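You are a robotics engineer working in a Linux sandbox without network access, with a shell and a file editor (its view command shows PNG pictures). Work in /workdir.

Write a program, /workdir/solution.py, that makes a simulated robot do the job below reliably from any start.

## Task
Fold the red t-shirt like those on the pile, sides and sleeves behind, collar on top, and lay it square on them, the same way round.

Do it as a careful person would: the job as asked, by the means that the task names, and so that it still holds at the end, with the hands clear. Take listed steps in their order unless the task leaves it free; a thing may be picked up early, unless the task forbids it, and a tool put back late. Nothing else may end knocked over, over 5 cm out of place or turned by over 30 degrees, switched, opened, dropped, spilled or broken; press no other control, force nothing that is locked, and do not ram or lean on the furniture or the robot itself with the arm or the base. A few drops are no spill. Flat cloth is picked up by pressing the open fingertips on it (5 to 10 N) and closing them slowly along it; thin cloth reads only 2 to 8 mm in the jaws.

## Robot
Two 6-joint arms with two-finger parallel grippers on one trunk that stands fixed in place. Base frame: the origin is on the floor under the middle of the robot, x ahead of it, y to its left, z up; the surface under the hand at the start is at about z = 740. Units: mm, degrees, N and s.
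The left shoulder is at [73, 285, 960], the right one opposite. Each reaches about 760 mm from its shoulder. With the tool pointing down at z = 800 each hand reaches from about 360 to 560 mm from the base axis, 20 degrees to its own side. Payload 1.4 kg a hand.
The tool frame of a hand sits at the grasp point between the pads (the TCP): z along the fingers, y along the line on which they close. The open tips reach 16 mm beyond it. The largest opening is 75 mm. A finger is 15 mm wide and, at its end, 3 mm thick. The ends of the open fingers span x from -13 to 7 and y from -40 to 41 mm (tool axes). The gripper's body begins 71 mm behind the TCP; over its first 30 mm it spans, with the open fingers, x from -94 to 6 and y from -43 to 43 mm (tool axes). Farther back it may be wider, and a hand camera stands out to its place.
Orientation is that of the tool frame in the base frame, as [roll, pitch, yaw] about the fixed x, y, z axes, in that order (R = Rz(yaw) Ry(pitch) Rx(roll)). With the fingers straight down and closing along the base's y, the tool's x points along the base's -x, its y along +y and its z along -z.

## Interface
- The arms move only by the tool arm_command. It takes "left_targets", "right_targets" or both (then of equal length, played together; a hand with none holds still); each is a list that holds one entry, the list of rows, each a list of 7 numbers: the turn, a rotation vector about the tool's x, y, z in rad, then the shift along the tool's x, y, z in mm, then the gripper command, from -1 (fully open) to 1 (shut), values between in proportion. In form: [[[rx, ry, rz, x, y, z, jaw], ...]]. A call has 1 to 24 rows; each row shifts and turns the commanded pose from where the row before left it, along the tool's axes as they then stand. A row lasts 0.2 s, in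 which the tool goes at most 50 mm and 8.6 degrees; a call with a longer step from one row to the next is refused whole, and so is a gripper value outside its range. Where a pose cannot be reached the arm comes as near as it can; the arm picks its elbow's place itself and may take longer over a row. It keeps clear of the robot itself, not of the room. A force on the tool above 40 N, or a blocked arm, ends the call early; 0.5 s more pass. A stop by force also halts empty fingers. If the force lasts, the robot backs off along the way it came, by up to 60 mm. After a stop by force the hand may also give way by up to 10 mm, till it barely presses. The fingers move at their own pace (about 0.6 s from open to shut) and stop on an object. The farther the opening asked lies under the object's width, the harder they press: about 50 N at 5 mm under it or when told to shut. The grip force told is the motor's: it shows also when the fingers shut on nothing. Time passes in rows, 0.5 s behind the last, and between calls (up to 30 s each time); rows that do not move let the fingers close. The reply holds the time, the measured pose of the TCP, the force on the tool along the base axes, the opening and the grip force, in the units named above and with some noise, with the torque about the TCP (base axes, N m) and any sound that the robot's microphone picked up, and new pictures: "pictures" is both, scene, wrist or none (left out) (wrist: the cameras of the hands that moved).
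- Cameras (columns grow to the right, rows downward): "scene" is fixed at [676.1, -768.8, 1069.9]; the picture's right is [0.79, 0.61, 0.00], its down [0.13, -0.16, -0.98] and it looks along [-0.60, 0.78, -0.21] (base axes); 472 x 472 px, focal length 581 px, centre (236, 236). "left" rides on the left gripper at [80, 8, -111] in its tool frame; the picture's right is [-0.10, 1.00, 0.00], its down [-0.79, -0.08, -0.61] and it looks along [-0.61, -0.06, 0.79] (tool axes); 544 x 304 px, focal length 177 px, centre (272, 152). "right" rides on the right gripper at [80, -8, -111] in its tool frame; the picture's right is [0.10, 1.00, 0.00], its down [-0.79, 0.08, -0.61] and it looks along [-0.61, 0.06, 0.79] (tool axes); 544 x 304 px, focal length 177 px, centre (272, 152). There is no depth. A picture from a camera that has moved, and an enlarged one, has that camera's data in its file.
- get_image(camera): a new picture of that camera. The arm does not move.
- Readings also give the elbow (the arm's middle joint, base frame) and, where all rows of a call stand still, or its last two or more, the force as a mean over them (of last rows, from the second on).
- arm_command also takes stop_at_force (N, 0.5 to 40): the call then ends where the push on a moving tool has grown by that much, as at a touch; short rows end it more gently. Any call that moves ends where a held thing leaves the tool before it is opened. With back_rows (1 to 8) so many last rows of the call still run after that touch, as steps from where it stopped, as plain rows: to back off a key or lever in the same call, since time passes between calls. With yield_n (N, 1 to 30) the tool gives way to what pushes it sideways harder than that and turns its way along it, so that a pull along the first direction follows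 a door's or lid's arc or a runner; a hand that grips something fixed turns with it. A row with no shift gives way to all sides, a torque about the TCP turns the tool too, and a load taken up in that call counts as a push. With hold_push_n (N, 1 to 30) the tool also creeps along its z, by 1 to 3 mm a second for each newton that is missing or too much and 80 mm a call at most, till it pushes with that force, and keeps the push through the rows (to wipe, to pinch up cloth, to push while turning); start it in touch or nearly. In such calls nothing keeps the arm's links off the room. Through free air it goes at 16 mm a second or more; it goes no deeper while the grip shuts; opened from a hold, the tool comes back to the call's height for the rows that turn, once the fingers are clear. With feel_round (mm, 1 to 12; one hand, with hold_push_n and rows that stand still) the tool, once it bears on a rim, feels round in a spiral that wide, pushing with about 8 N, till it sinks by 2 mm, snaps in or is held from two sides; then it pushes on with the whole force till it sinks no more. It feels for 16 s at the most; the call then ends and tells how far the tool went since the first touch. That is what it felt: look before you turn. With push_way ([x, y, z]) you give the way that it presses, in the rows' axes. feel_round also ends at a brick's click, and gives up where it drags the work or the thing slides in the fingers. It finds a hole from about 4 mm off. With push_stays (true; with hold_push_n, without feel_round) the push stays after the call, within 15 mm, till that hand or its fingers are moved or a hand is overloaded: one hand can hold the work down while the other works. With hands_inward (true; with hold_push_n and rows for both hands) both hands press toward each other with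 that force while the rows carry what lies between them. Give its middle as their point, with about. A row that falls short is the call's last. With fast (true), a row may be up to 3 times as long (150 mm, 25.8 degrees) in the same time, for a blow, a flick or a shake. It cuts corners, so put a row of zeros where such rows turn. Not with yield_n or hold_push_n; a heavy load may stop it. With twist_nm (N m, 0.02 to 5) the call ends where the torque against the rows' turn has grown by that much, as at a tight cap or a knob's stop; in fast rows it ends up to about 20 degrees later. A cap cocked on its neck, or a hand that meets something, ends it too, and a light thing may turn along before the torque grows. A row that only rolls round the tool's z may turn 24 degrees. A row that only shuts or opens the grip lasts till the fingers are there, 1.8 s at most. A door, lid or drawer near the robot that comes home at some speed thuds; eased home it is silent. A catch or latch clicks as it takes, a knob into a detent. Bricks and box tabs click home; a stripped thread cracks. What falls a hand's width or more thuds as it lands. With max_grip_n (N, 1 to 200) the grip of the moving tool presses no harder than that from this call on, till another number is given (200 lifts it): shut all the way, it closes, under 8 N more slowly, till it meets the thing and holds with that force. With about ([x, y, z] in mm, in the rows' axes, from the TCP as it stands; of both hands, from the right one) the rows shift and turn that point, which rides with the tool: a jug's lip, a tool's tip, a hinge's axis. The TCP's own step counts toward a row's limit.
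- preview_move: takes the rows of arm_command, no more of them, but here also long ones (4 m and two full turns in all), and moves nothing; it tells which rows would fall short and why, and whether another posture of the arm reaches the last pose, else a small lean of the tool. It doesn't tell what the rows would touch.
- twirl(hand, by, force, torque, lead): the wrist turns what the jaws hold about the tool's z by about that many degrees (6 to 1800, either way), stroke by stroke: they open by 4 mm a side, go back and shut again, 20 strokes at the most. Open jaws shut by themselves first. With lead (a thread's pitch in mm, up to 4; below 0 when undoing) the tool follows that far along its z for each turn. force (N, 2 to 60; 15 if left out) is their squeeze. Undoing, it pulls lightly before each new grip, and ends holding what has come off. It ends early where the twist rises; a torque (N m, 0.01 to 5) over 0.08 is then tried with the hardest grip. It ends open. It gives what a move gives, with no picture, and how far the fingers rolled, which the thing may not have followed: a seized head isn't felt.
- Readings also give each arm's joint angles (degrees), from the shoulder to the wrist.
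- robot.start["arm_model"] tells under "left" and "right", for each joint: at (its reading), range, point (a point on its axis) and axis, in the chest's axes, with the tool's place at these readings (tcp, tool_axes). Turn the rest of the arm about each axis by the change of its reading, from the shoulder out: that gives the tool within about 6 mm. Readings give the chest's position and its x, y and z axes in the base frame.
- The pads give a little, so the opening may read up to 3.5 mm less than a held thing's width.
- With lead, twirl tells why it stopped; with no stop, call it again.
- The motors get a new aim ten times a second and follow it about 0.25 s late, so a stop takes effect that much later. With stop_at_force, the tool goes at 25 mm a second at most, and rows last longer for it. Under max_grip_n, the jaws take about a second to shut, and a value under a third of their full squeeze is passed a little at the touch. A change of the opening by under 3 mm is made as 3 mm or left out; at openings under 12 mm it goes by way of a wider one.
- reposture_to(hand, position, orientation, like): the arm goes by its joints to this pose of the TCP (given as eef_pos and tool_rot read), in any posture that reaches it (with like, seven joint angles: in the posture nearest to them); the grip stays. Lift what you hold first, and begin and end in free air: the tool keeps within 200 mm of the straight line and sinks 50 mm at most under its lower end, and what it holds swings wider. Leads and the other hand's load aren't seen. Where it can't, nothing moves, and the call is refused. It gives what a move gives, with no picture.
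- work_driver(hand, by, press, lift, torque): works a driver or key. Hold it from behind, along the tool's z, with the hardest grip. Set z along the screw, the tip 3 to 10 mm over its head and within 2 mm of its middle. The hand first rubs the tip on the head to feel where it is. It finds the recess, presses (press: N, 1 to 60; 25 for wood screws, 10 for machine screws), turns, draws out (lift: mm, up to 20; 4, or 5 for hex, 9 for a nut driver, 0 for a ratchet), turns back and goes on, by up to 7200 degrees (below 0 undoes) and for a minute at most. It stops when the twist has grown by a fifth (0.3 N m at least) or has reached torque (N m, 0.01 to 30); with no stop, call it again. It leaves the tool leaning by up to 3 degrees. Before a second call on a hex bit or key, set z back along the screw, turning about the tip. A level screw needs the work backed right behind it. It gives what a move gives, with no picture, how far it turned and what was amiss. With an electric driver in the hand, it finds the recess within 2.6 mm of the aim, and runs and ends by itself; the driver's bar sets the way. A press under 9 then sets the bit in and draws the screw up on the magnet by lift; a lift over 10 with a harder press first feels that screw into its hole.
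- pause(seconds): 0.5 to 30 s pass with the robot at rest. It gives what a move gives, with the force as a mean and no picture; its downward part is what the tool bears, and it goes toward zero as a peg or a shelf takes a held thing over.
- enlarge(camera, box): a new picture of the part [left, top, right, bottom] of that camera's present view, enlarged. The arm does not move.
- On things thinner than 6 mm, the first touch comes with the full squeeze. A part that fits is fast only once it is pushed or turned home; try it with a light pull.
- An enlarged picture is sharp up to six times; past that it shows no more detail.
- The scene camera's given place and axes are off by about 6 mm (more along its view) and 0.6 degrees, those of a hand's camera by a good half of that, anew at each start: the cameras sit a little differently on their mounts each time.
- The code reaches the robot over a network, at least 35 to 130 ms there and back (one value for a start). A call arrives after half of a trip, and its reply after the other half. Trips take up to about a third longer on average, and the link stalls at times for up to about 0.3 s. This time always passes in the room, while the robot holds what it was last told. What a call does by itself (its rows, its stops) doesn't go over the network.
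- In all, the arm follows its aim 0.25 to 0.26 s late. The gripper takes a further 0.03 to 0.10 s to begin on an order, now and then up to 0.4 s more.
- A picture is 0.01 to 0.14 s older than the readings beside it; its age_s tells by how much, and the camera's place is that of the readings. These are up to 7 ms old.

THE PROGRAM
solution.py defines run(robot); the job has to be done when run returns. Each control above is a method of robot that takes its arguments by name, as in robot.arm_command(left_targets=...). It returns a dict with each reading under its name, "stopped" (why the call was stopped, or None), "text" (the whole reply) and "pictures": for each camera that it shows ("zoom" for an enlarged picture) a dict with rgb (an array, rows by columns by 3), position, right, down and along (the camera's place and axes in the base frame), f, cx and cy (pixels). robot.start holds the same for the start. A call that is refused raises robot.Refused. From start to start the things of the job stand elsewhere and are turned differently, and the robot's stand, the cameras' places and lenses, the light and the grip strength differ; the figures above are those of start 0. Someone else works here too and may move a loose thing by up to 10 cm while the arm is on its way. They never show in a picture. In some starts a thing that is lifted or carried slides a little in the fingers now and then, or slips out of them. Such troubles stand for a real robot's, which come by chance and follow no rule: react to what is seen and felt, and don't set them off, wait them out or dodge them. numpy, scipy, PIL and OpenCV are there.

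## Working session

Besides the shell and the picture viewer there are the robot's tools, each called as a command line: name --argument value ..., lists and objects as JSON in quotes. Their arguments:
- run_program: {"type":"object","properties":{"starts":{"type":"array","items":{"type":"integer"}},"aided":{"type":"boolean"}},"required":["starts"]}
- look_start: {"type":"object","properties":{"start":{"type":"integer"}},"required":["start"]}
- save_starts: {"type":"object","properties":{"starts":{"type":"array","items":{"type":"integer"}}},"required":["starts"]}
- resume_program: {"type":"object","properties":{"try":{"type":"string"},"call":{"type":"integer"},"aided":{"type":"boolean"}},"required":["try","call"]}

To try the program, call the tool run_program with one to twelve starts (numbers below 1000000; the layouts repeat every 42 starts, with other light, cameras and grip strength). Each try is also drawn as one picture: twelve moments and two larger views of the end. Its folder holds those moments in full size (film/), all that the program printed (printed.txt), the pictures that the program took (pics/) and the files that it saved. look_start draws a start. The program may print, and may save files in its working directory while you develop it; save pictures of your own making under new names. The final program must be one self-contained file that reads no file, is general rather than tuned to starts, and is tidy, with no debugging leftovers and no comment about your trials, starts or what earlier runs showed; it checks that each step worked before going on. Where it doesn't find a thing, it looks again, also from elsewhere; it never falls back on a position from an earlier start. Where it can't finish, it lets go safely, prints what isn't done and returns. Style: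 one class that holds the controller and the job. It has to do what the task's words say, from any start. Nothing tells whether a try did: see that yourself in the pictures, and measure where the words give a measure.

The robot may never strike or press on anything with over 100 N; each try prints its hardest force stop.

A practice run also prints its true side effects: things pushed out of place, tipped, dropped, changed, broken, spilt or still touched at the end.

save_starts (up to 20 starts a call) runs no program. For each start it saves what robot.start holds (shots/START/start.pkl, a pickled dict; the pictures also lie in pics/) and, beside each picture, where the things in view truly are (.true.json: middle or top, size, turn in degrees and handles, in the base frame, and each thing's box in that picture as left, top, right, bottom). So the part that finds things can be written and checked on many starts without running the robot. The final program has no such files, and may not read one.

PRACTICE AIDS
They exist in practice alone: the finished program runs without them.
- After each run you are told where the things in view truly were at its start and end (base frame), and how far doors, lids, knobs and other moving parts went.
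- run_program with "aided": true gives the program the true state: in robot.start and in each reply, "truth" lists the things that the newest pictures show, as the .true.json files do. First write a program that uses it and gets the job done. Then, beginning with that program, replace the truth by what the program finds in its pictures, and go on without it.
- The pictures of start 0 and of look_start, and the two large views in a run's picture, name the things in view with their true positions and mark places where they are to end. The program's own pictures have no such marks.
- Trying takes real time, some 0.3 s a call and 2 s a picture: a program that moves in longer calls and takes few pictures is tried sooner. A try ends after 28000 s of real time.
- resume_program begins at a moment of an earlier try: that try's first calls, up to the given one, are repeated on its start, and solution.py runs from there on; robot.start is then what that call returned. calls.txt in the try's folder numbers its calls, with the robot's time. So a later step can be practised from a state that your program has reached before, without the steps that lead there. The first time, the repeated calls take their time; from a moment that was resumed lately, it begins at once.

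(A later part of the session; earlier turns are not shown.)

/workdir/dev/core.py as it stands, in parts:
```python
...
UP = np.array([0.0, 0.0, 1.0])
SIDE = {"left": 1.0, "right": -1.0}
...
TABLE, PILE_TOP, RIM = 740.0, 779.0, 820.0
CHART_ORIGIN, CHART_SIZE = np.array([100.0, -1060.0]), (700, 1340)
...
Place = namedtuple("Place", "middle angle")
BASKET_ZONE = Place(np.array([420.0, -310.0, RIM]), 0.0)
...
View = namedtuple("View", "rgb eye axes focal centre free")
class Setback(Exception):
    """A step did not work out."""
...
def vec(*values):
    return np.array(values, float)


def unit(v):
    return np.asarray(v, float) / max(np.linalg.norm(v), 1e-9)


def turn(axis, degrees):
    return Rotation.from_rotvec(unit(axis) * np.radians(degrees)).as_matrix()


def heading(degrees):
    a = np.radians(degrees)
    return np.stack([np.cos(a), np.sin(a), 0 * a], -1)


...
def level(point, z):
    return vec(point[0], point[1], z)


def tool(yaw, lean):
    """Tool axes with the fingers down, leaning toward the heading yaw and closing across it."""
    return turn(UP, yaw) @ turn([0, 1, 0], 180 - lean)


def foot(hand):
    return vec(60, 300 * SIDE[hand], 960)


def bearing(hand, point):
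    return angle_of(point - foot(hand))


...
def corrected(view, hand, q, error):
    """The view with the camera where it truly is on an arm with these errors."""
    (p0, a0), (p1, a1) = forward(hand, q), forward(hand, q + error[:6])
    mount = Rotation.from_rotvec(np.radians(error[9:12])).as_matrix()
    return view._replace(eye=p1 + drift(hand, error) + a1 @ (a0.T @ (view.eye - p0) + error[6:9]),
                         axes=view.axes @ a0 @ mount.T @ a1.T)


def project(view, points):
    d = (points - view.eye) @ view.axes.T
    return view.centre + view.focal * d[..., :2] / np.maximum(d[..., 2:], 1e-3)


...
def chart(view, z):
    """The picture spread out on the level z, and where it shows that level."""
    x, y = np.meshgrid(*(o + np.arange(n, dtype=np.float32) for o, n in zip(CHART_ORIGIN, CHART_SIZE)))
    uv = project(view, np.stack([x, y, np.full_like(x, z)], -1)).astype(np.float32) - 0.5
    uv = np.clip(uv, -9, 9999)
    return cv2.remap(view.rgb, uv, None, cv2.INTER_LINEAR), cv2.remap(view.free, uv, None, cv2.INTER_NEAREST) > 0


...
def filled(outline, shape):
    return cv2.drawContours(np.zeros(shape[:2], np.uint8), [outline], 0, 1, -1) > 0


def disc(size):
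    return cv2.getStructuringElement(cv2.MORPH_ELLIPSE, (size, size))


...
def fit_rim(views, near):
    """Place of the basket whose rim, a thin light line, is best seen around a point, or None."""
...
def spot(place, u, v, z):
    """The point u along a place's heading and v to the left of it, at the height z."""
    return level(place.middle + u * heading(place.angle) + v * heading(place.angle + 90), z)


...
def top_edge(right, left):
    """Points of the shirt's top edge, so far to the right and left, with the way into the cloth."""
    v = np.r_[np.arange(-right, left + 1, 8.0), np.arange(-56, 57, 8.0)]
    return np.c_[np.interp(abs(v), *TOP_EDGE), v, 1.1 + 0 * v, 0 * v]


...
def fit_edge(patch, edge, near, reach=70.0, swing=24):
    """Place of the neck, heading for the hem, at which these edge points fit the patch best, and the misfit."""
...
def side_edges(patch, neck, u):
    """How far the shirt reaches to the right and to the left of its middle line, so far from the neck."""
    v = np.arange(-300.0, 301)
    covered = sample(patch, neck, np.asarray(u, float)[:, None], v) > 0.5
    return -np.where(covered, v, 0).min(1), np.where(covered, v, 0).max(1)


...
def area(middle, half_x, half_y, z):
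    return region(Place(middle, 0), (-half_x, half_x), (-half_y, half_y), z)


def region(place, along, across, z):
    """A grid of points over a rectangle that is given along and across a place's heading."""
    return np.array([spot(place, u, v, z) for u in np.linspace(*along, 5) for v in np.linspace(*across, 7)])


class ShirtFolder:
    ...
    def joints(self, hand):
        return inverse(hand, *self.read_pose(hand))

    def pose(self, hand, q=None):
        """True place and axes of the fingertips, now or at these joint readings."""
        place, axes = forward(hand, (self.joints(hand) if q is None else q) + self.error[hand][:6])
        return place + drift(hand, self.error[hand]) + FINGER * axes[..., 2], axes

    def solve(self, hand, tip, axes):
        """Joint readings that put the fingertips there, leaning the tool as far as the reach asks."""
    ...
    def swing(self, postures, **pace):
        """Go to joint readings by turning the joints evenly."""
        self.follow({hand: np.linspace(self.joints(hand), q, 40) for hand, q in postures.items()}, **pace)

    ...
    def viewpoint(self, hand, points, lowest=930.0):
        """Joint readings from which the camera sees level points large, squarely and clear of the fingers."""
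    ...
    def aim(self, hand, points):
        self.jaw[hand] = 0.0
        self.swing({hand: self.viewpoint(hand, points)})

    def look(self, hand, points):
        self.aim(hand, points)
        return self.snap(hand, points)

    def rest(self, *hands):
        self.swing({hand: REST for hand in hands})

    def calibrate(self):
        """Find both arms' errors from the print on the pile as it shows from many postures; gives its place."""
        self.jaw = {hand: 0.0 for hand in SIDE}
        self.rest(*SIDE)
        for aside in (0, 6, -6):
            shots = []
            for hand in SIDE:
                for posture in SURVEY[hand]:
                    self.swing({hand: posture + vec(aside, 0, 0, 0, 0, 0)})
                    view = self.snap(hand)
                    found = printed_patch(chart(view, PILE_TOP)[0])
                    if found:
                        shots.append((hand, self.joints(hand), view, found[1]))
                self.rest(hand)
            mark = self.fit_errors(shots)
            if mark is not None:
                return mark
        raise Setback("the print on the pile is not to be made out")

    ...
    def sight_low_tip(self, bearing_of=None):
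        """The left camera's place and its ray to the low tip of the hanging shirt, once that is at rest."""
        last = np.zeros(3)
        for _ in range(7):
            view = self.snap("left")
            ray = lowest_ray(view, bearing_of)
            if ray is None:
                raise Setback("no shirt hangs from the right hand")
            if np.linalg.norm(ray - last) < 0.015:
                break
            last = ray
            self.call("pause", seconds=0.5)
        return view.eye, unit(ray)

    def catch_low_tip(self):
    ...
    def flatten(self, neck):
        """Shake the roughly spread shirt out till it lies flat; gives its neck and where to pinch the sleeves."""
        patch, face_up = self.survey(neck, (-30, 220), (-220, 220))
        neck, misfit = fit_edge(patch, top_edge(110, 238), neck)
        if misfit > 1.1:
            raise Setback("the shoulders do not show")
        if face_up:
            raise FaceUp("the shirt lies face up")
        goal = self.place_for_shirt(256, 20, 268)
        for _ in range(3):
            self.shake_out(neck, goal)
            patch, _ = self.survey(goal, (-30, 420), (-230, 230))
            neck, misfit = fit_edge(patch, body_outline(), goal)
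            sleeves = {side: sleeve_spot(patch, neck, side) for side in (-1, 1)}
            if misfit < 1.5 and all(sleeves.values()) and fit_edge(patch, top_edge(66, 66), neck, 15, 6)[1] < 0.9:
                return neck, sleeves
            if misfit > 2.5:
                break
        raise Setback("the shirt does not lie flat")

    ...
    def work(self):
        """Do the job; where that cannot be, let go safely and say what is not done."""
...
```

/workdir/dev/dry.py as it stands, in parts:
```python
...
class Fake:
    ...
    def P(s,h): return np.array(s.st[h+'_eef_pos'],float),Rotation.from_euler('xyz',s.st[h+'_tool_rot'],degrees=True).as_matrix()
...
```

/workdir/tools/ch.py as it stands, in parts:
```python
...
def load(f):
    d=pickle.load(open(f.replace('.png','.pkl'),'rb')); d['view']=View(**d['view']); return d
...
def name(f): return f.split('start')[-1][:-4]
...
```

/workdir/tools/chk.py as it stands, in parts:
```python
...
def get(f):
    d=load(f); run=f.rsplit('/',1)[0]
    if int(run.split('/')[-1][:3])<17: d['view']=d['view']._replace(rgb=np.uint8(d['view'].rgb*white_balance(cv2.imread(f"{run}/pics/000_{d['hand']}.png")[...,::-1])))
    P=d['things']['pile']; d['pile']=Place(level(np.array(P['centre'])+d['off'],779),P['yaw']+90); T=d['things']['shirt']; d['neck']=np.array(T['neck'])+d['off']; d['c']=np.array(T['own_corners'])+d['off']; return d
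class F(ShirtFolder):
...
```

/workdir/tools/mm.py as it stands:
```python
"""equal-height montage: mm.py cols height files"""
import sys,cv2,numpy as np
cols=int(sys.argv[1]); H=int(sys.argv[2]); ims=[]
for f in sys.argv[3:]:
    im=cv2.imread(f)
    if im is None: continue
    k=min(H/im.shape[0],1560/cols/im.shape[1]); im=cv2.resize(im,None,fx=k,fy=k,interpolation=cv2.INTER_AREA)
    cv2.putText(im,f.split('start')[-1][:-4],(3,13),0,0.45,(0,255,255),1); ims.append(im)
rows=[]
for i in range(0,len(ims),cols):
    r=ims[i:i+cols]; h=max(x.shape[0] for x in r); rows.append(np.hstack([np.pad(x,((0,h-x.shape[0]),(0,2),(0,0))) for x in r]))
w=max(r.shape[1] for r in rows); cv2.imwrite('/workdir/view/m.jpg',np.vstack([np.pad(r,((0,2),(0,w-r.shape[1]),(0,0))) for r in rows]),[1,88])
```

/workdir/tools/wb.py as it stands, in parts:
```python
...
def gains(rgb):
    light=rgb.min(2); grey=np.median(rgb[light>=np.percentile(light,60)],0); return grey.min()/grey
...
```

View /workdir/view/m.jpg

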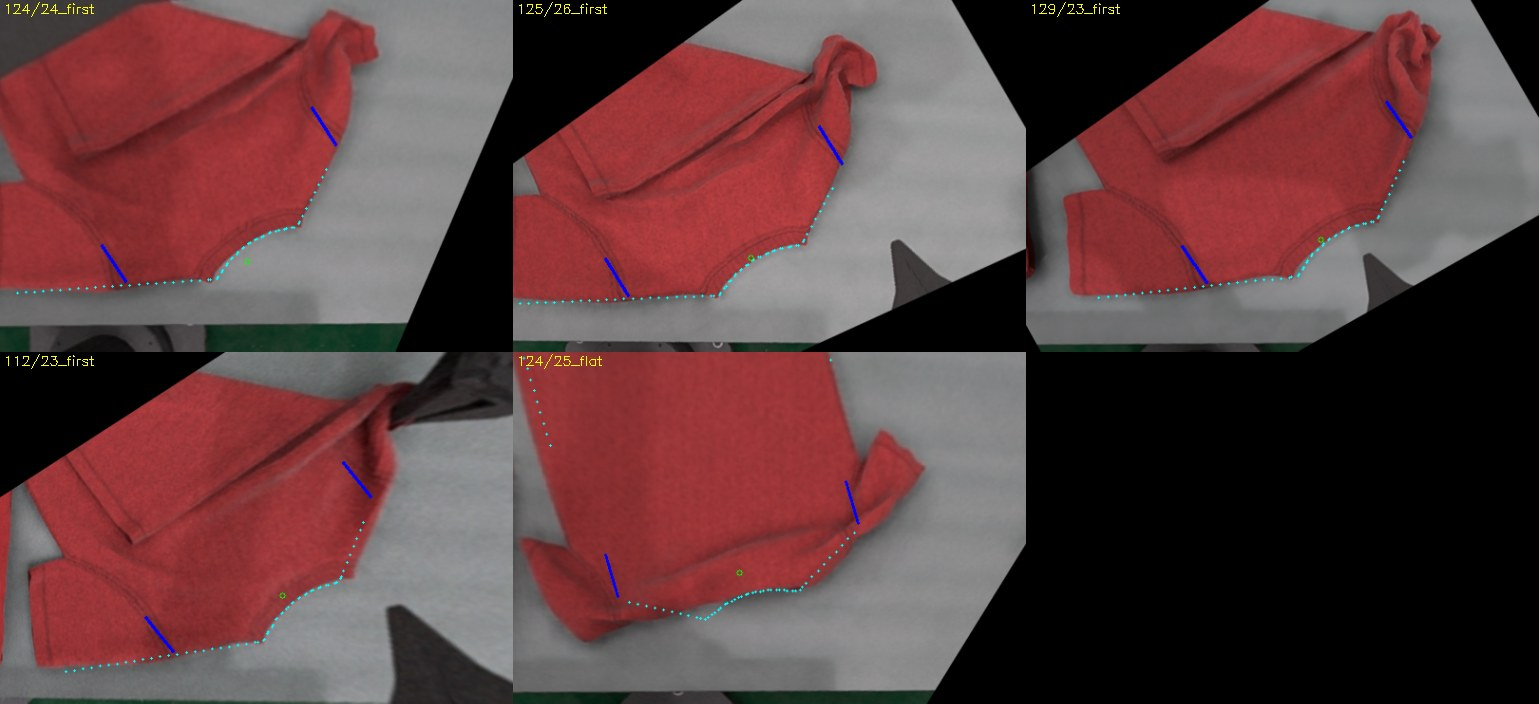

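```bash
cd /workdir && grep -n " first " runs/016_start124/trace.txt | cut -c1-150; grep -n " flat " runs/016_start124/trace.txt | cut -c1-150; ls runs/016_start124/pics | tail -32 | tr '\n' ' '; python3 -W ignore - <<'EOF'
import sys,glob,json; sys.path[:0]=['/workdir/dev','/workdir/tools']
from chk import *
for n in (124,125,129,121):
  for t in ('first','flat'):
    for f in glob.glob(f'runs/016_start{n}/*_{t}.pkl'):
        d=load(f); print(name(f),d['q'],d['view'].eye,d['view'].focal,d['view'].centre,d['view'].rgb.shape,d['error']['right'][3:12])
for f in sorted(glob.glob('runs/016_start124/pics/*.json'))[-17:-9]:
    j=json.load(open(f)); print(f[-14:],{k:v for k,v in j.items() if k in('position','age_s','f','cx','cy','along')})
EOF
```

```text
76:76 arm first 126.7 1111 L [380, 67, 999] [1.9, -1.3, 0.7] 0.0 38.5 R [497, -488, 837] [1.3, 0.0, 0.1] 43.6 0.1 | [[577.0, -28.0, 745.0], [369.0, -1
77:77 arm first 128.9 1114 L [380, 67, 999] [-0.7, -0.1, 0.0] 0.0 38.5 R [355, -356, 1101] [-1.0, -0.1, -0.7] 0.0 35.8 | [[577.0, -28.0, 745.0], [369.
78:78 get first 128.9 1117 L [380, 67, 999] [-0.7, -0.1, 0.0] 0.0 38.5 R [355, -356, 1101] [-1.0, -0.1, -0.7] 0.0 35.8 | [[577.0, -28.0, 745.0], [369.
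79:79 enl first 128.9 1118 L [380, 67, 999] [-0.7, -0.1, 0.0] 0.0 38.5 R [355, -356, 1101] [-1.0, -0.1, -0.7] 0.0 35.8 | [[577.0, -28.0, 745.0], [369.
91:91 arm flat 157.9 1627 L [382, 67, 1001] [1.0, -0.6, 0.6] 0.0 39.0 R [365, -475, 829] [-0.3, -0.2, -0.8] 35.6 0.0 | [[599.0, -80.0, 743.0], [680.0,
92:92 arm flat 161.5 1631 L [382, 67, 1001] [0.2, 0.5, 0.4] 0.0 38.7 R [307, -456, 1194] [0.4, 0.4, 1.2] 0.0 38.5 | [[599.0, -80.0, 743.0], [680.0, -3
93:93 get flat 161.5 1632 L [382, 67, 1001] [0.2, 0.5, 0.4] 0.0 38.7 R [307, -456, 1194] [0.4, 0.4, 1.2] 0.0 38.5 | [[599.0, -80.0, 743.0], [680.0, -3
94:94 enl flat 161.5 1633 L [382, 67, 1001] [0.2, 0.5, 0.4] 0.0 38.7 R [307, -456, 1194] [0.4, 0.4, 1.2] 0.0 38.5 | [[599.0, -80.0, 743.0], [680.0, -3
127_right.json 127_right.png 136_right.json 136_right.png 138_right.json 138_right.png 144_right.json 144_right.png 145_zoom.json 145_zoom.png 156_zoom.json 156_zoom.png 158_zoom.json 158_zoom.png 159_left.json 159_left.png 161_left.json 161_left.png 162_right.json 162_right.png 168_left.json 168_left.png 169_zoom.json 169_zoom.png 170_zoom.json 170_zoom.png 173_right.json 173_right.png 174_zoom.json 174_zoom.png 175_right.json 175_right.png 124/24_first [ 14.8  -2.7  87.5  81.2 121.6 -54.6] [ 274.7 -375.8 1223.5] 241.3 [173.2 207.2] (304, 544, 3) [-3.6 -1.7 -2.3  1.2  1.9  0.  -0.2 -0.1 -0.1]
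124/25_flat [-11.5 -16.3  80.1  78.5 107.6 -70.6] [ 192.1 -474.9 1287.8] 244.6 [168.1 205.9] (304, 544, 3) [-3.6 -1.7 -2.3  1.2  1.9  0.  -0.2 -0.1 -0.1]
125/26_first [-62.  -23.6 119.2  70.7  59.8  97.2] [ 265.3 -397.3 1187.7] 344.9 [421.1 296.2] (304, 544, 3) [-1.3  1.   0.1  3.7 -0.  -6.   0.1  0.1 -0. ]
125/27_flat [-17.2 -16.1  68.5  81.8  69.9 109.7] [ 275.7 -227.1 1382.9] 249.1 [382.8 213.9] (304, 544, 3) [-1.3  1.   0.1  3.7 -0.  -6.   0.1  0.1 -0. ]
129/23_first [-71.4 -13.6 128.8  69.7  53.3  77.3] [ 226.6 -440.9 1132.8] 354.0 [350. 304.] (304, 544, 3) [-3.9 -0.9  4.5  1.   1.7 -5.4  0.2 -0.1  0.1]
129/24_flat [  59.8  -15.    85.2   82.6  128.8 -106.7] [ 262.5 -191.5 1342.4] 248.0 [162.9 212.9] (304, 544, 3) [-3.9 -0.9  4.5  1.   1.7 -5.4  0.2 -0.1  0.1]
121/23_first [-88.8 -34.6 139.   71.1  50.9  70.1] [ 210.5 -356.8 1123.5] 316.5 [377.5 271.8] (304, 544, 3) [ 6.7  0.2 -2.7  0.1  1.1  0.7 -0.4  0.2 -0.1]
125_right.json {'position': [378.7, -361.4, 891.9], 'along': [0.5221, 0.1891, -0.8317], 'f': 177.0, 'cx': 272.0, 'cy': 152.0, 'age_s': 0.051}
127_right.json {'position': [370.5, -346.5, 887.9], 'along': [0.507, 0.1892, -0.8409], 'f': 177.0, 'cx': 272.0, 'cy': 152.0, 'age_s': 0.045}
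136_right.json {'position': [353.9, -290.8, 895.8], 'along': [0.5146, 0.1873, -0.8368], 'f': 177.0, 'cx': 272.0, 'cy': 152.0, 'age_s': 0.031}
138_right.json {'position': [360.0, -310.6, 896.3], 'along': [0.5199, 0.1866, -0.8336], 'f': 177.0, 'cx': 272.0, 'cy': 152.0, 'age_s': 0.025}
144_right.json {'position': [389.0, -362.0, 1156.9], 'along': [0.3586, -0.1534, -0.9208], 'f': 177.0, 'cx': 272.0, 'cy': 152.0, 'age_s': 0.021}
/145_zoom.json {'position': [389.0, -362.0, 1156.8], 'along': [0.3586, -0.1533, -0.9208], 'f': 295.6, 'cx': 399.8, 'cy': 253.9, 'age_s': 0.047}
/156_zoom.json {'position': [-114.1, -1098.8, 1182.3], 'along': [0.4156, 0.8767, -0.242], 'f': 1059.0, 'cx': 275.2, 'cy': 300.5, 'age_s': 0.065}
/158_zoom.json {'position': [-114.1, -1098.8, 1182.3], 'along': [0.4156, 0.8767, -0.242], 'f': 1423.5, 'cx': 287.6, 'cy': 210.8, 'age_s': 0.088}
```

```bash
cd /workdir && cat > tools/edge.py <<'EOF'
import sys,glob,json; sys.path[:0]=['/workdir/dev','/workdir/tools']
from chk import *
def edge(d):
    rgb,seen=chart(d['view'],740); g=cv2.GaussianBlur(rgb[...,0].astype(np.float32),(0,0),1.5); ok=cv2.erode(seen.astype(np.uint8),disc(9))>0
    G=(np.log(g[:,3:]+10)-np.log(g[:,:-3]+10))*ok[:,3:]; out=[]
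    for y0 in (-520,-400,-220,-100,40):
        r=slice(y0+1060-40,y0+1060+40); p=np.median(G[r,70:135],0); out.append('%3d'%(171.5+p.argmax()) if p.max()>.2 else '  -')
    return ' '.join(out)
for n in sys.argv[1:]:
    for f in sorted(glob.glob(f'runs/{n}/*.pkl')):
        if any(t in f for t in('_pile','_first','_flat','_strip','_dragged','_end')):
            d=get(f); print(name(f).ljust(15),edge(d),d['q'].round(),d['view'].eye.round())
EOF
python3 -W ignore tools/edge.py 016_start12{4,5,9,7,8} 016_start130
```

```text
124/13_pile       -   - 191 191 191 [ 9. 25. 70. 75. 36. 66.] [ 361.  133. 1207.]
124/24_first    217 216 216 214   - [ 15.  -3.  88.  81. 122. -55.] [ 275. -376. 1224.]
124/25_flat     202 201 201 200   - [-11. -16.  80.  78. 108. -71.] [ 192. -475. 1288.]
124/30_strip      - 200   -   -   - [-31.  25.  75.  79.  54.  60.] [ 374. -374. 1160.]
124/36_end        -   -   - 196 196 [ 54.  24.  55.  68. 108. -83.] [ 411.   49. 1233.]
125/13_pile       -   -   - 194 195 [15. 24. 68. 72. 48. 76.] [ 352.   90. 1222.]
125/26_first      - 197 199 199   - [-62. -24. 119.  71.  60.  97.] [ 265. -397. 1188.]
125/27_flat       - 196 197 198   - [-17. -16.  69.  82.  70. 110.] [ 276. -227. 1383.]
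125/32_strip      - 194 197 197   - [-30.  27.  55.  83.  54.  88.] [ 447. -368. 1248.]
125/33_dragged    - 198 199   -   - [ 17.   8. 100.  67. 128. -29.] [ 280. -318. 1123.]
125/39_end      193   -   - 197 198 [  65.   19.   59.   68.  102. -112.] [ 347.  -34. 1267.]
129/13_pile       -   -   -   - 191 [35. 28. 52. 71. 65. 90.] [ 315.  -43. 1232.]
129/23_first      -   - 196   -   - [-71. -14. 129.  70.  53.  77.] [ 227. -441. 1133.]
129/24_flat     199 198 197   -   - [  60.  -15.   85.   83.  129. -107.] [ 263. -192. 1342.]
129/29_strip      - 198   -   -   - [ 41.  16.  96.  63. 132. -81.] [ 375. -195. 1144.]
129/35_end      190   - 191   - 194 [  70.   36.   35.   76.  110. -102.] [ 341.  -88. 1259.]
127/13_pile       -   -   - 191 194 [ 25.   1.  89.  47.  65. 106.] [ 310.   49. 1245.]
127/25_first      -   - 195   -   - [-65. -32. 132.  82.  60.  83.] [ 225. -350. 1149.]
127/26_flat     193 194 196   -   - [  51.  -34.   89.   81.  121. -108.] [ 229. -297. 1359.]
127/31_strip      - 194 195   -   - [-42.  -4.  99.  64.  46.  67.] [ 297. -363. 1214.]
127/37_end        -   - 190 192 194 [ 67.   3.  82.  47. 112. -97.] [ 327.   33. 1265.]
128/13_pile       -   -   - 191 193 [28. 28. 47. 78. 61. 84.] [ 332.   11. 1248.]
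128/23_first      -   - 195 195   - [ 19.  -6.  96.  81. 118. -21.] [ 216. -325. 1177.]
128/24_flat     194 194 195   -   - [ -5.  -5.  60.  81. 106. -77.] [ 257. -453. 1343.]
128/29_strip      - 193 195   -   - [-33.  26.  72.  81.  54.  56.] [ 372. -374. 1161.]
128/30_dragged    - 193 193   -   - [-8. 31. 70. 79. 55. 53.] [ 392. -239. 1131.]
128/36_end        -   -   - 193 194 [ 55.  29.  39.  83. 112. -78.] [ 392.   74. 1264.]
130/13_pile       -   -   - 196 196 [ 51.  30.  48.  72. 102. -91.] [ 424.   36. 1230.]
130/23_first      - 198 198 197   - [-68. -29. 126.  67.  58.  92.] [ 250. -385. 1162.]
130/24_flat     201 202 203 202   - [ -2. -14.  69.  82. 115. -71.] [ 216. -437. 1331.]
130/29_strip      - 197 198   -   - [-20.   8.  74.  75.  67.  70.] [ 366. -272. 1218.]
130/30_dragged    - 200 200   -   - [  6.  -7. 118.  46. 120. -48.] [ 276. -395. 1092.]
130/36_end        -   - 199 197 197 [ 72.  20.  67.  75. 137. -53.] [ 240.   51. 1235.]
```

```bash
cd /workdir && python3 - <<'EOF'
import glob,json,numpy as np
for n,rng in ((124,(76,80)),):
  for f in sorted(glob.glob(f'runs/016_start{n}/pics/*.json')):
    k=int(f.split('/')[-1][:3])
    if rng[0]<=k<=rng[1] or 92<=k<=95: j=json.load(open(f)); print(f[-14:],{k:v for k,v in j.items() if k in('position','age_s','f','along','right')})
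# how far does the camera still move between get_image and enlarge?
out=[]
for run in glob.glob('runs/016*'):
    fs=sorted(glob.glob(run+'/pics/*_zoom.json'))
    for f in fs:
        k=int(f.split('/')[-1][:3]); g=glob.glob(f'{run}/pics/{k-1:03d}_[lr]*.json')
        if g:
            a,b=json.load(open(f)),json.load(open(g[0])); out.append((round(float(np.degrees(np.linalg.norm(np.subtract(a['along'],b['along'])))),2),run[-3:],k,a['age_s']))
print(sorted(out)[::-1][:8],len(out))
EOF
sed -n 74,81p runs/016_start124/calls.txt; sed -n 75,77p runs/016_start124/trace.txt | cut -c1-420; python3 tools/mm.py 3 300 runs/016_start124/pics/07[89]*.png runs/016_start124/pics/093*.png
```

```text
/076_left.json {'position': [261.9, 55.6, 1058.8], 'right': [0.7976, 0.6031, 0.0077], 'along': [0.6014, -0.7963, 0.0652], 'f': 177.0, 'age_s': 0.036}
/078_left.json {'position': [273.2, 41.9, 946.4], 'right': [0.7948, 0.6065, 0.0204], 'along': [0.5009, -0.6747, 0.5422], 'f': 177.0, 'age_s': 0.019}
/080_left.json {'position': [273.1, 41.9, 946.2], 'right': [0.7948, 0.6065, 0.0203], 'along': [0.5013, -0.6749, 0.5415], 'f': 177.0, 'age_s': 0.043}
[(0.25, '124', 98, 0.027), (0.22, '129', 57, 0.036), (0.14, '124', 116, 0.018), (0.12, '124', 63, 0.045), (0.12, '121', 59, 0.067), (0.09, '123', 59, 0.024), (0.08, '131', 65, 0.082), (0.08, '130', 197, 0.038)] 81
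74 123.1 s arm_command
75 124.9 s arm_command
76 126.7 s arm_command
77 128.9 s arm_command
78 128.9 s get_image
79 129.0 s enlarge
80 132.4 s arm_command
81 133.4 s arm_command
75 arm lay 124.9 1108 L [548, -52, 894] [-2.1, 2.2, -0.6] 39.6 0.0 R [500, -490, 840] [2.9, -1.4, 0.6] 43.6 0.1 | [[577.0, -28.0, 745.0], [369.0, -186.0, 760.0], [480.0, -471.0, 741.0], [239.0, -99.0, 745.0]] [283.0, -356.0, 742.0] 0.69 
76 arm first 126.7 1111 L [380, 67, 999] [1.9, -1.3, 0.7] 0.0 38.5 R [497, -488, 837] [1.3, 0.0, 0.1] 43.6 0.1 | [[577.0, -28.0, 745.0], [369.0, -186.0, 760.0], [480.0, -471.0, 741.0], [239.0, -99.0, 745.0]] [283.0, -356.0, 742.0] 0.69 
77 arm first 128.9 1114 L [380, 67, 999] [-0.7, -0.1, 0.0] 0.0 38.5 R [355, -356, 1101] [-1.0, -0.1, -0.7] 0.0 35.8 | [[577.0, -28.0, 745.0], [369.0, -186.0, 760.0], [480.0, -471.0, 741.0], [239.0, -99.0, 745.0]] [283.0, -356.0, 742.0] 0.69 [ WARN:0@0.014] global loadsave.cpp:275 findDecoder imread_('runs/016_start124/pics/093*.png'): can't open/read file: check file path/integrity
```

View /workdir/view/m.jpg

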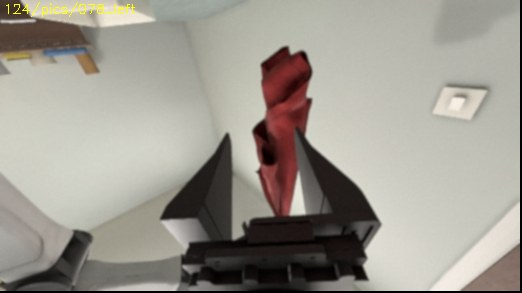

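```bash
cd /workdir && ls runs/016_start124/pics/09[5-9]*; python3 -W ignore - <<'EOF'
import sys,glob,json; sys.path[:0]=['/workdir/dev','/workdir/tools']
sys.argv=['x']
from edge import *
d=load('runs/016_start124/24_first.pkl')
for f in sorted(glob.glob('runs/016_start124/pics/09[6-8]_[rz]*.json')):
    j=json.load(open(f)); rgb=cv2.imread(f[:-5]+'.png')[...,::-1]
    v=View(rgb,vec(*j['position']),np.array([j[k] for k in('right','down','along')]),j['f'],vec(j['cx'],j['cy']),np.ones(rgb.shape[:2],np.uint8))
    print(f[-14:],j['age_s'],j['position'],j['along'],j['right'],edge({'view':corrected(v,'right',d['q'],d['error']['right'])}))
EOF
```

```text
runs/016_start124/pics/097_right.json
runs/016_start124/pics/097_right.png
runs/016_start124/pics/098_zoom.json
runs/016_start124/pics/098_zoom.png
097_right.json 0.043 [282.4, -364.2, 1223.9] [0.4946, 0.1687, -0.8526] [-0.8634, 0.2077, -0.4598] 219 218 218 216 215
/098_zoom.json 0.027 [282.3, -364.6, 1223.1] [0.4909, 0.1679, -0.8549] [-0.8654, 0.2073, -0.4562] 217 216 216 214   -
```

```bash
cd /workdir && cp solution.py dev/exp16.py && cp dev/lab.py dev/lab16.py && python3 - <<'EOF'
s=open('dev/core.py').read()
def rep(a,b,n=1):
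    global s
    assert s.count(a)>=1,a
    s=s.replace(a,b,n)
rep('''        self.swing({hand: self.viewpoint(hand, points)})
''','''        self.swing({hand: self.viewpoint(hand, points)})
        self.call("pause", seconds=1.0)
''')
rep('''                    view = self.snap(hand)
                    found''','''                    self.call("pause", seconds=0.5)
                    view = self.snap(hand)
                    found''')
rep("if misfit < 1.5 and all(sleeves.values()) and fit_edge(patch, top_edge(66, 66), neck, 15, 6)[1] < 0.9:","if misfit < 1.8 and all(sleeves.values()) and fit_edge(patch, top_edge(66, 66), neck, 15, 6)[1] < 0.7:")
rep("if misfit > 2.5:","if misfit > 2.8:")
open('dev/core.py','w').write(s)
EOF
cat > dev/lab.py <<'EOF'
"""logging, pictures and truth around the core class"""
import os,pickle,time,contextlib,traceback,sys
import core
from core import *
np.set_printoptions(precision=1,suppress=True,linewidth=220)
TAGS=dict(calibrate='cal',find_pile='pile',move_basket='basket',find_basket='basket',take_from_basket='heap',take_from_table='regrip',catch_low_tip='hang',spread='lay',flatten='first',shake_out='shake',fold_side='sleeve',fold_hem='hem',find_strip='strip',draw_near='drag',lay_on_pile='lift',inspect='end',set_down='down')
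class Lab(ShirtFolder):
    def __init__(s,robot):
        super().__init__(robot); s.n=0; s.np=0; s.tag='cal'; s.t0=time.time(); s.trace=open('trace.txt','w'); s.off=np.zeros(3); s.things={}; s.N=None
        s.no=int(os.getcwd().split('start')[-1].split('_')[0]); s.dry=os.getcwd().startswith('/tmp'); s.note_truth()
        for m,t in TAGS.items():
            if hasattr(s,m): setattr(s,m,s.tagged(getattr(s,m),t))
        def fit(patch,edge,near,*a):
            M,m=fit_edge(patch,edge,near,*a)
            if not a:
                s.N=M; s.say('neck',s.local(near,M.middle)[:2],'%.1f misfit %.2f'%(M.angle,m),s.local(M,s.corners()))
                if s.tag=='strip': s.say('edges',*[e.astype(int) for e in side_edges(patch,M,[30,60,100,140,180,240,300,360])])
            return M,m
        core.fit_edge=fit
    def tagged(s,f,t):
        def g(*a,**k):
            s.tag=t; r=f(*a,**k)
            if t=='cal' and 'pile' in s.things: P=s.things['pile']; s.off=level(r-(np.array(P['centre'])-52*heading(P['yaw']+90)),0); s.say('off',s.off,s.error['left'][3:6],s.error['right'][3:6],s.gains['left'],s.gains['right'])
            if t=='pile' and 'pile' in s.things: P=s.things['pile']; s.say(r.middle,'%.0f'%r.angle,s.local(r,P['centre']+s.off),'%.1f'%(r.angle-P['yaw']-90))
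            if t=='hang': s.say('caught',((s.corners()[0]-s.pose('left')[0])@s.pose('left')[1]).round(),'span %.0f'%np.linalg.norm(s.pose('left')[0]-s.pose('right')[0]))
            if t=='shake': s.tag='flat'
            if t=='first': s.say('sleeves',np.round(list(r[1].values())).tolist())
            if t=='end':
                s.scene(area(s.pile.middle,150,150,790)); s.note()
                if 'shirt' in s.things: T=s.things['shirt']; s.say('box',s.local(s.pile,np.array(T['corners'])+s.off),T['top_z'],s.local(s.pile,s.things['pile']['centre']+s.off))
            return r
        return g
    def note_truth(s):
        for t in s.state.get('truth',[]):
            k={'red t-shirt':'shirt','shirt basket':'basket'}.get(t['name'],'pile' if t['centre'][2]>760 else 'low'); s.things[k]=t
    def call(s,name,**a):
        r=super().call(name,**a); s.n+=1; s.note_truth(); st=s.state; T=s.things.get('shirt',{})
        print(s.n,name[:3],s.tag,'%.1f %.0f'%(st['time'],time.time()-s.t0),*[x for h in SIDE for x in(h[0].upper(),s.pose(h)[0].round().astype(int).tolist(),st[h+'_contact_force'],st[h+'_opening'],st[h+'_grip_force'])],'|',T.get('own_corners'),T.get('neck'),T.get('lies_open'),r.get('stopped') or '',file=s.trace,flush=True)
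        if r.get('stopped'): print('  stopped',s.tag,r['stopped'][:110])
        return r
    def snap(s,hand,points=None):
        v=super().snap(hand,points); s.np+=1
        if not s.dry:
            n=f'{s.np:02d}_{s.tag}'; cv2.imwrite(n+'.png',v.rgb[...,::-1])
            pickle.dump(dict(view=v._asdict(),things=dict(s.things),off=s.off,hand=hand,pose={h:s.pose(h) for h in SIDE},q=s.joints(hand),error=s.error,jaw=dict(s.jaw),pile=s.pile and tuple(s.pile),N=s.N and tuple(s.N)),open(n+'.pkl','wb'))
        return v
    def scene(s,points):
        if s.dry: return
        p=s.robot.start['pictures']['scene']; v=View(p['rgb'],vec(*p['position']),np.array([p[k] for k in('right','down','along')]),p['f'],vec(p['cx'],p['cy']),None)
        uv=project(v,points); box=np.r_[np.clip(uv.min(0)-10,0,440),np.clip(uv.max(0)+10,30,472)]
        z=s.call('enlarge',camera='scene',box=[int(b) for b in box])['pictures']['zoom']; s.np+=1; cv2.imwrite(f'{s.np:02d}_{s.tag}_scene.png',z['rgb'][...,::-1])
    def say(s,*a): print('%.0f'%s.state['time'],s.tag,*a,flush=True)
    def corners(s):
        T=s.things.get('shirt'); return np.array(T['own_corners']+[T['neck']])+s.off if T else np.zeros((5,3))
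    def shut_on(s,h,push):
        p0=s.pose(h)[0]; t=s.state['time']; w=super().shut_on(h,push); b=bearing(h,p0)
        s.say('pinch',h[0],s.local(s.N,p0) if s.N else p0.round(),'slide',((s.pose(h)[0]-p0)@turn(UP,b)).round(),'r %.0f t %.1f'%(np.linalg.norm((p0-foot(h))[:2]),s.state['time']-t),s.state[h+'_opening'],s.state[h+'_grip_force']); return w
    def local(s,P,p): return ((p-P.middle)@turn(UP,P.angle)).round().astype(int).tolist()
    def note(s): s.say(s.local(s.pile,np.array([s.pose(h)[0] for h in SIDE])),s.local(s.pile,s.corners()),[s.state[h+'_opening'] for h in SIDE])
    def carry(s,*st,**k):
        super().carry(*st,**k); P=s.pile
        if s.tag=='lift' and st[-1][0] is P:
            z=st[-1][2]-P.middle[2]
            if z>300: s.scene(np.r_[area(P.middle,120,130,760),area(P.middle,120,130,1200)])
            elif z>100: s.scene(np.r_[area(P.middle,140,130,760),area(P.middle,140,130,1000)])
            elif not s.dry: s.snap('left'); s.snap('right')
            s.note()
    def fold_edge(s,N,side):
        e=95. if s.dry else super().fold_edge(N,side); s.say('edge',e,s.local(N,s.pose('right')[0])); return e
    def hover_check(s,b):
        if not s.dry: f=fit_rim([s.snap('right')],b); s.say('hover',f and (s.local(b,f.middle),round(f.angle-b.angle,1)))
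def quiet(cls):
    def run(robot):
        with open('log.txt','w',buffering=1) as o, contextlib.redirect_stdout(o):
            try: cls(robot).job()
            except Exception: traceback.print_exc(file=o)
    return run
EOF
cat > solution.py <<'EOF'
import sys; sys.path.insert(0,'/workdir/dev')
from lab import *
A,B,C=(66.,8.,60.),(58.,14.,68.),(50.,22.,72.)
#      grip half shift stroke hem
PLAN={133:(A,88,-8,55,0),134:(B,88,-8,55,0),135:(C,88,-8,55,0),136:(B,88,-8,14,0),137:(A,88,-20,55,0),138:(B,88,-20,55,0),
      139:(C,88,-20,55,0),140:(B,88,-8,55,1),141:(A,85,-8,55,1),142:(B,84,-14,55,0),143:(C,92,-14,14,0),144:(B,92,-20,70,0)}
class Exp(Lab):
    def job(s):
        (core.GRIP_ACROSS,core.GRIP_FROM,core.GRIP_TO),core.STRIP_HALF,core.SLEEVE_SHIFT,core.SLEEVE_STROKE,core.HEM=PLAN[s.no]; s.say(PLAN[s.no]); s.work()
run=quiet(Exp)
EOF
cat dev/dry.py; cat > tools/f.py <<'EOF'
import sys; sys.path.insert(0,'/workdir/dev')
from dry import *
FAIL=os.environ.get('FAIL','')
class D(solution.Exp):
    fails=0
    def snap(s,h,points=None): return None
    def survey(s,N,U,V):
        s.jaw={h:0. for h in SIDE}; s.swing({"left": s.solve("left", vec(380, 70, 1000), tool(-70, 25))}); s.look('right',region(N,U,V,TABLE))
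        h=[(0,0),(-3,25),(-13,51),(33,132),(92,238),(185,198),(169,162),(418,152)] if s.tag in('first','flat','regrip') else [(0,0),(-3,25),(-13,51),(8,88),(410,95)]
        pts=h+[(u,-v) for u,v in h[::-1]]
        if s.tag=='regrip': pts=[(0,0),(-13,51),(92,238),(185,198),(420,110),(110,-200),(33,-132),(-13,-51)]; N=Place(vec(297,-400,740),35)
        return filled(np.int32([spot(N,u,v,0)[:2]-CHART_ORIGIN for u,v in pts]),CHART_SIZE[::-1]),False
    def check_hold(s,*h):
        if s.tag==FAIL and s.fails<2: s.fails+=1; raise Setback('test')
    def calibrate(s):
        s.jaw={h:0. for h in SIDE}; s.rest(*SIDE); return np.array(s.things['pile']['centre'])-[52,0,0]
    def find_pile(s,n): s.look('left',area(n,150,150,780)); P=s.things['pile']; return Place(level(P['centre'],PILE_TOP),P['yaw']+90)
    def find_basket(s,n,*a):
        s.look('right',area(n.middle,150,130,790)); B=s.things['basket']; return Place(level(B['centre'],RIM),(B['yaw']+90)%180-90) if n is BASKET_ZONE else n
    def take_from_basket(s,b):
        old=core.chart; rgb=np.zeros(CHART_SIZE[::-1]+(3,),np.uint8); cv2.fillPoly(rgb,[np.int32([spot(b,u,v,0)[:2]-CHART_ORIGIN for u,v in((-89,-53),(60,-60),(60,60),(-40,60))])],(200,50,50))
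        core.chart=lambda *a:(rgb,None); r=super().take_from_basket(b); core.chart=old; return r
    def inspect(s): s.rest('right'); s.look("left", area(s.pile.middle, 160, 150, PILE_TOP + 10)); s.rest('left')
    def sight_low_tip(s,b=None):
        p,R=s.pose('left'); e=p+R@vec(80,0,-127); s.things['shirt']['own_corners'][0]=[410,-170,950]; return e,unit(vec(410,-170,950)-e)
import traceback
for n in map(int,sys.argv[1:]):
    os.makedirs(f'/tmp/fk/start{n}',exist_ok=True); os.chdir(f'/tmp/fk/start{n}'); f=Fake(n); j=f.job=D(f); print('=====',n,j.things['pile']['centre'],j.things['pile']['yaw']+90,end=' ')
    try: j.job()
    except Exception: print('Error',j.tag,traceback.format_exc()[-350:].replace('\n',' '))
    print('===== t',round(f.st['time']))
EOF
python3 -W ignore tools/f.py 133 134 135 136 137 138 139 140 141 142 143 144 | grep -E "=====|FAKE|Error|Not done|anew" | cut -c1-420
```

```text
"""kinematic dry run of solution.Exp: checks rows, reach and clearances"""
import sys,os,json,pickle; sys.path[:0]=['/workdir/dev','/workdir']
import solution,core
from core import *
def spheres(p,R):
    L=[(0,0,0,10),(0,0,-35,25),(-15,20,-86,24),(-15,-20,-86,24),(-72,20,-86,24),(-72,-20,-86,24),(80,0,-111,22),(-44,0,-140,40)]
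    L=np.array(L,float); return p+L[:,:3]@R.T,L[:,3]
class Fake:
    class Refused(Exception): pass
    def __init__(s,n):
        s.start=pickle.load(open(f'/workdir/shots/{n%42}/start.pkl','rb')); T={}
        for c in ['left','right']:
            for t in json.load(open(f'/workdir/shots/{n%42}/pics/000_{c}.true.json'))['things']: T[(t['name'],tuple(t['centre']))]=t
        s.start['truth']=list(T.values()); s.st=dict(s.start); s.job=None
    def P(s,h): return np.array(s.st[h+'_eef_pos'],float),Rotation.from_euler('xyz',s.st[h+'_tool_rot'],degrees=True).as_matrix()
    def arm_command(s,left_targets=None,right_targets=None,**kw):
        T={h:t[0] for h,t in(('left',left_targets),('right',right_targets)) if t}; n=len(next(iter(T.values()))); assert n<=24 and all(len(t)==n for t in T.values())
        P={h:s.P(h) for h in SIDE}; bad={}
        def flag(k,v):
            if v<0: bad[k]=min(bad.get(k,0),round(v))
        pile=s.job.things['pile']
        for i in range(n):
            for h,t in T.items():
                r=np.array(t[i]); assert np.linalg.norm(r[3:6])<=50 and np.degrees(np.linalg.norm(r[:3]))<=8.6 and abs(r[6])<=1,r
                p,R=P[h]; P[h]=p,R=(p+R@r[3:6],R@Rotation.from_rotvec(r[:3]).as_matrix()); flag(h+' limit',slack(inverse(h,p,R))+.5)
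                c,rad=spheres(p,R); flag(h+' table',min((c[:,2]-rad-740)[c[:,0]>180],default=1)); flag(h+' body',min((c[:,0]-rad-95)[(abs(c[:,1])<400)&(c[:,2]<960)&(c[:,2]>760)],default=1))
                d=(c-pile['centre'])@turn(UP,pile['yaw']); flag(h+' pile',(np.linalg.norm(np.maximum(np.c_[abs(d[:,:2])-[95,115],c[:,2]-782],0),axis=1)-rad).min())
            (a,ra),(b,rb)=spheres(*P['left']),spheres(*P['right']); flag('hands',(np.linalg.norm(a[:,None]-b,axis=2)-ra[:,None]-rb).min()-8)
        if bad: print('FAKE',s.job.tag,bad)
        for h,t in T.items():
            p,R=P[h]
            if kw.get("hold_push_n"): p=p-12*UP
            s.st[h+'_eef_pos']=p.round(1).tolist(); s.st[h+'_tool_rot']=Rotation.from_matrix(R).as_euler('xyz',degrees=True).round(3).tolist(); s.st[h+'_opening']=max(4,(1-t[-1][6])*37.5)
        s.st['time']+=0.2*n+0.6; return dict(s.st,stopped=None)
    def pause(s,seconds): s.st['time']+=seconds; return dict(s.st,stopped=None)
===== 133 [348.0, -7.0, 771.0] 5.0 0 cal ((66.0, 8.0, 60.0), 88, -8, 55, 0)
Error cal arguments)   File "/workdir/dev/dry.py", line 25, in arm_command     p,R=P[h]; P[h]=p,R=(p+R@r[3:6],R@Rotation.from_rotvec(r[:3]).as_matrix()); flag(h+' limit',slack(inverse(h,p,R))+.5)                                                                                                ^^^^^ NameError: name 'slack' is not defined. Did you mean: 'Place'? 
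===== t 0
===== 134 [346.0, -44.0, 771.0] -3.0 0 cal ((58.0, 14.0, 68.0), 88, -8, 55, 0)
Error cal arguments)   File "/workdir/dev/dry.py", line 25, in arm_command     p,R=P[h]; P[h]=p,R=(p+R@r[3:6],R@Rotation.from_rotvec(r[:3]).as_matrix()); flag(h+' limit',slack(inverse(h,p,R))+.5)                                                                                                ^^^^^ NameError: name 'slack' is not defined. Did you mean: 'Place'? 
===== t 0
===== 135 [349.0, -31.0, 771.0] -2.0 0 cal ((50.0, 22.0, 72.0), 88, -8, 55, 0)
Error cal arguments)   File "/workdir/dev/dry.py", line 25, in arm_command     p,R=P[h]; P[h]=p,R=(p+R@r[3:6],R@Rotation.from_rotvec(r[:3]).as_matrix()); flag(h+' limit',slack(inverse(h,p,R))+.5)                                                                                                ^^^^^ NameError: name 'slack' is not defined. Did you mean: 'Place'? 
===== t 0
===== 136 [354.0, -7.0, 771.0] -6.0 0 cal ((58.0, 14.0, 68.0), 88, -8, 14, 0)
Error cal arguments)   File "/workdir/dev/dry.py", line 25, in arm_command     p,R=P[h]; P[h]=p,R=(p+R@r[3:6],R@Rotation.from_rotvec(r[:3]).as_matrix()); flag(h+' limit',slack(inverse(h,p,R))+.5)                                                                                                ^^^^^ NameError: name 'slack' is not defined. Did you mean: 'Place'? 
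===== t 0
===== 137 [359.0, -45.0, 771.0] 2.0 0 cal ((66.0, 8.0, 60.0), 88, -20, 55, 0)
Error cal arguments)   File "/workdir/dev/dry.py", line 25, in arm_command     p,R=P[h]; P[h]=p,R=(p+R@r[3:6],R@Rotation.from_rotvec(r[:3]).as_matrix()); flag(h+' limit',slack(inverse(h,p,R))+.5)                                                                                                ^^^^^ NameError: name 'slack' is not defined. Did you mean: 'Place'? 
===== t 0
===== 138 [340.0, 11.0, 771.0] -1.0 0 cal ((58.0, 14.0, 68.0), 88, -20, 55, 0)
Error cal arguments)   File "/workdir/dev/dry.py", line 25, in arm_command     p,R=P[h]; P[h]=p,R=(p+R@r[3:6],R@Rotation.from_rotvec(r[:3]).as_matrix()); flag(h+' limit',slack(inverse(h,p,R))+.5)                                                                                                ^^^^^ NameError: name 'slack' is not defined. Did you mean: 'Place'? 
===== t 0
===== 139 [369.0, -3.0, 771.0] 1.0 0 cal ((50.0, 22.0, 72.0), 88, -20, 55, 0)
Error cal arguments)   File "/workdir/dev/dry.py", line 25, in arm_command     p,R=P[h]; P[h]=p,R=(p+R@r[3:6],R@Rotation.from_rotvec(r[:3]).as_matrix()); flag(h+' limit',slack(inverse(h,p,R))+.5)                                                                                                ^^^^^ NameError: name 'slack' is not defined. Did you mean: 'Place'? 
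===== t 0
===== 140 [362.0, -44.0, 771.0] -6.0 0 cal ((58.0, 14.0, 68.0), 88, -8, 55, 1)
Error cal arguments)   File "/workdir/dev/dry.py", line 25, in arm_command     p,R=P[h]; P[h]=p,R=(p+R@r[3:6],R@Rotation.from_rotvec(r[:3]).as_matrix()); flag(h+' limit',slack(inverse(h,p,R))+.5)                                                                                                ^^^^^ NameError: name 'slack' is not defined. Did you mean: 'Place'? 
===== t 0
===== 141 [360.0, -29.0, 771.0] -6.0 0 cal ((66.0, 8.0, 60.0), 85, -8, 55, 1)
Error cal arguments)   File "/workdir/dev/dry.py", line 25, in arm_command     p,R=P[h]; P[h]=p,R=(p+R@r[3:6],R@Rotation.from_rotvec(r[:3]).as_matrix()); flag(h+' limit',slack(inverse(h,p,R))+.5)                                                                                                ^^^^^ NameError: name 'slack' is not defined. Did you mean: 'Place'? 
===== t 0
===== 142 [359.0, -51.0, 771.0] 5.0 0 cal ((58.0, 14.0, 68.0), 84, -14, 55, 0)
Error cal arguments)   File "/workdir/dev/dry.py", line 25, in arm_command     p,R=P[h]; P[h]=p,R=(p+R@r[3:6],R@Rotation.from_rotvec(r[:3]).as_matrix()); flag(h+' limit',slack(inverse(h,p,R))+.5)                                                                                                ^^^^^ NameError: name 'slack' is not defined. Did you mean: 'Place'? 
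===== t 0
===== 143 [368.0, -21.0, 771.0] 4.0 0 cal ((50.0, 22.0, 72.0), 92, -14, 14, 0)
Error cal arguments)   File "/workdir/dev/dry.py", line 25, in arm_command     p,R=P[h]; P[h]=p,R=(p+R@r[3:6],R@Rotation.from_rotvec(r[:3]).as_matrix()); flag(h+' limit',slack(inverse(h,p,R))+.5)                                                                                                ^^^^^ NameError: name 'slack' is not defined. Did you mean: 'Place'? 
===== t 0
===== 144 [346.0, 3.0, 771.0] 2.0 0 cal ((58.0, 14.0, 68.0), 92, -20, 70, 0)
Error cal arguments)   File "/workdir/dev/dry.py", line 25, in arm_command     p,R=P[h]; P[h]=p,R=(p+R@r[3:6],R@Rotation.from_rotvec(r[:3]).as_matrix()); flag(h+' limit',slack(inverse(h,p,R))+.5)                                                                                                ^^^^^ NameError: name 'slack' is not defined. Did you mean: 'Place'? 
===== t 0
```

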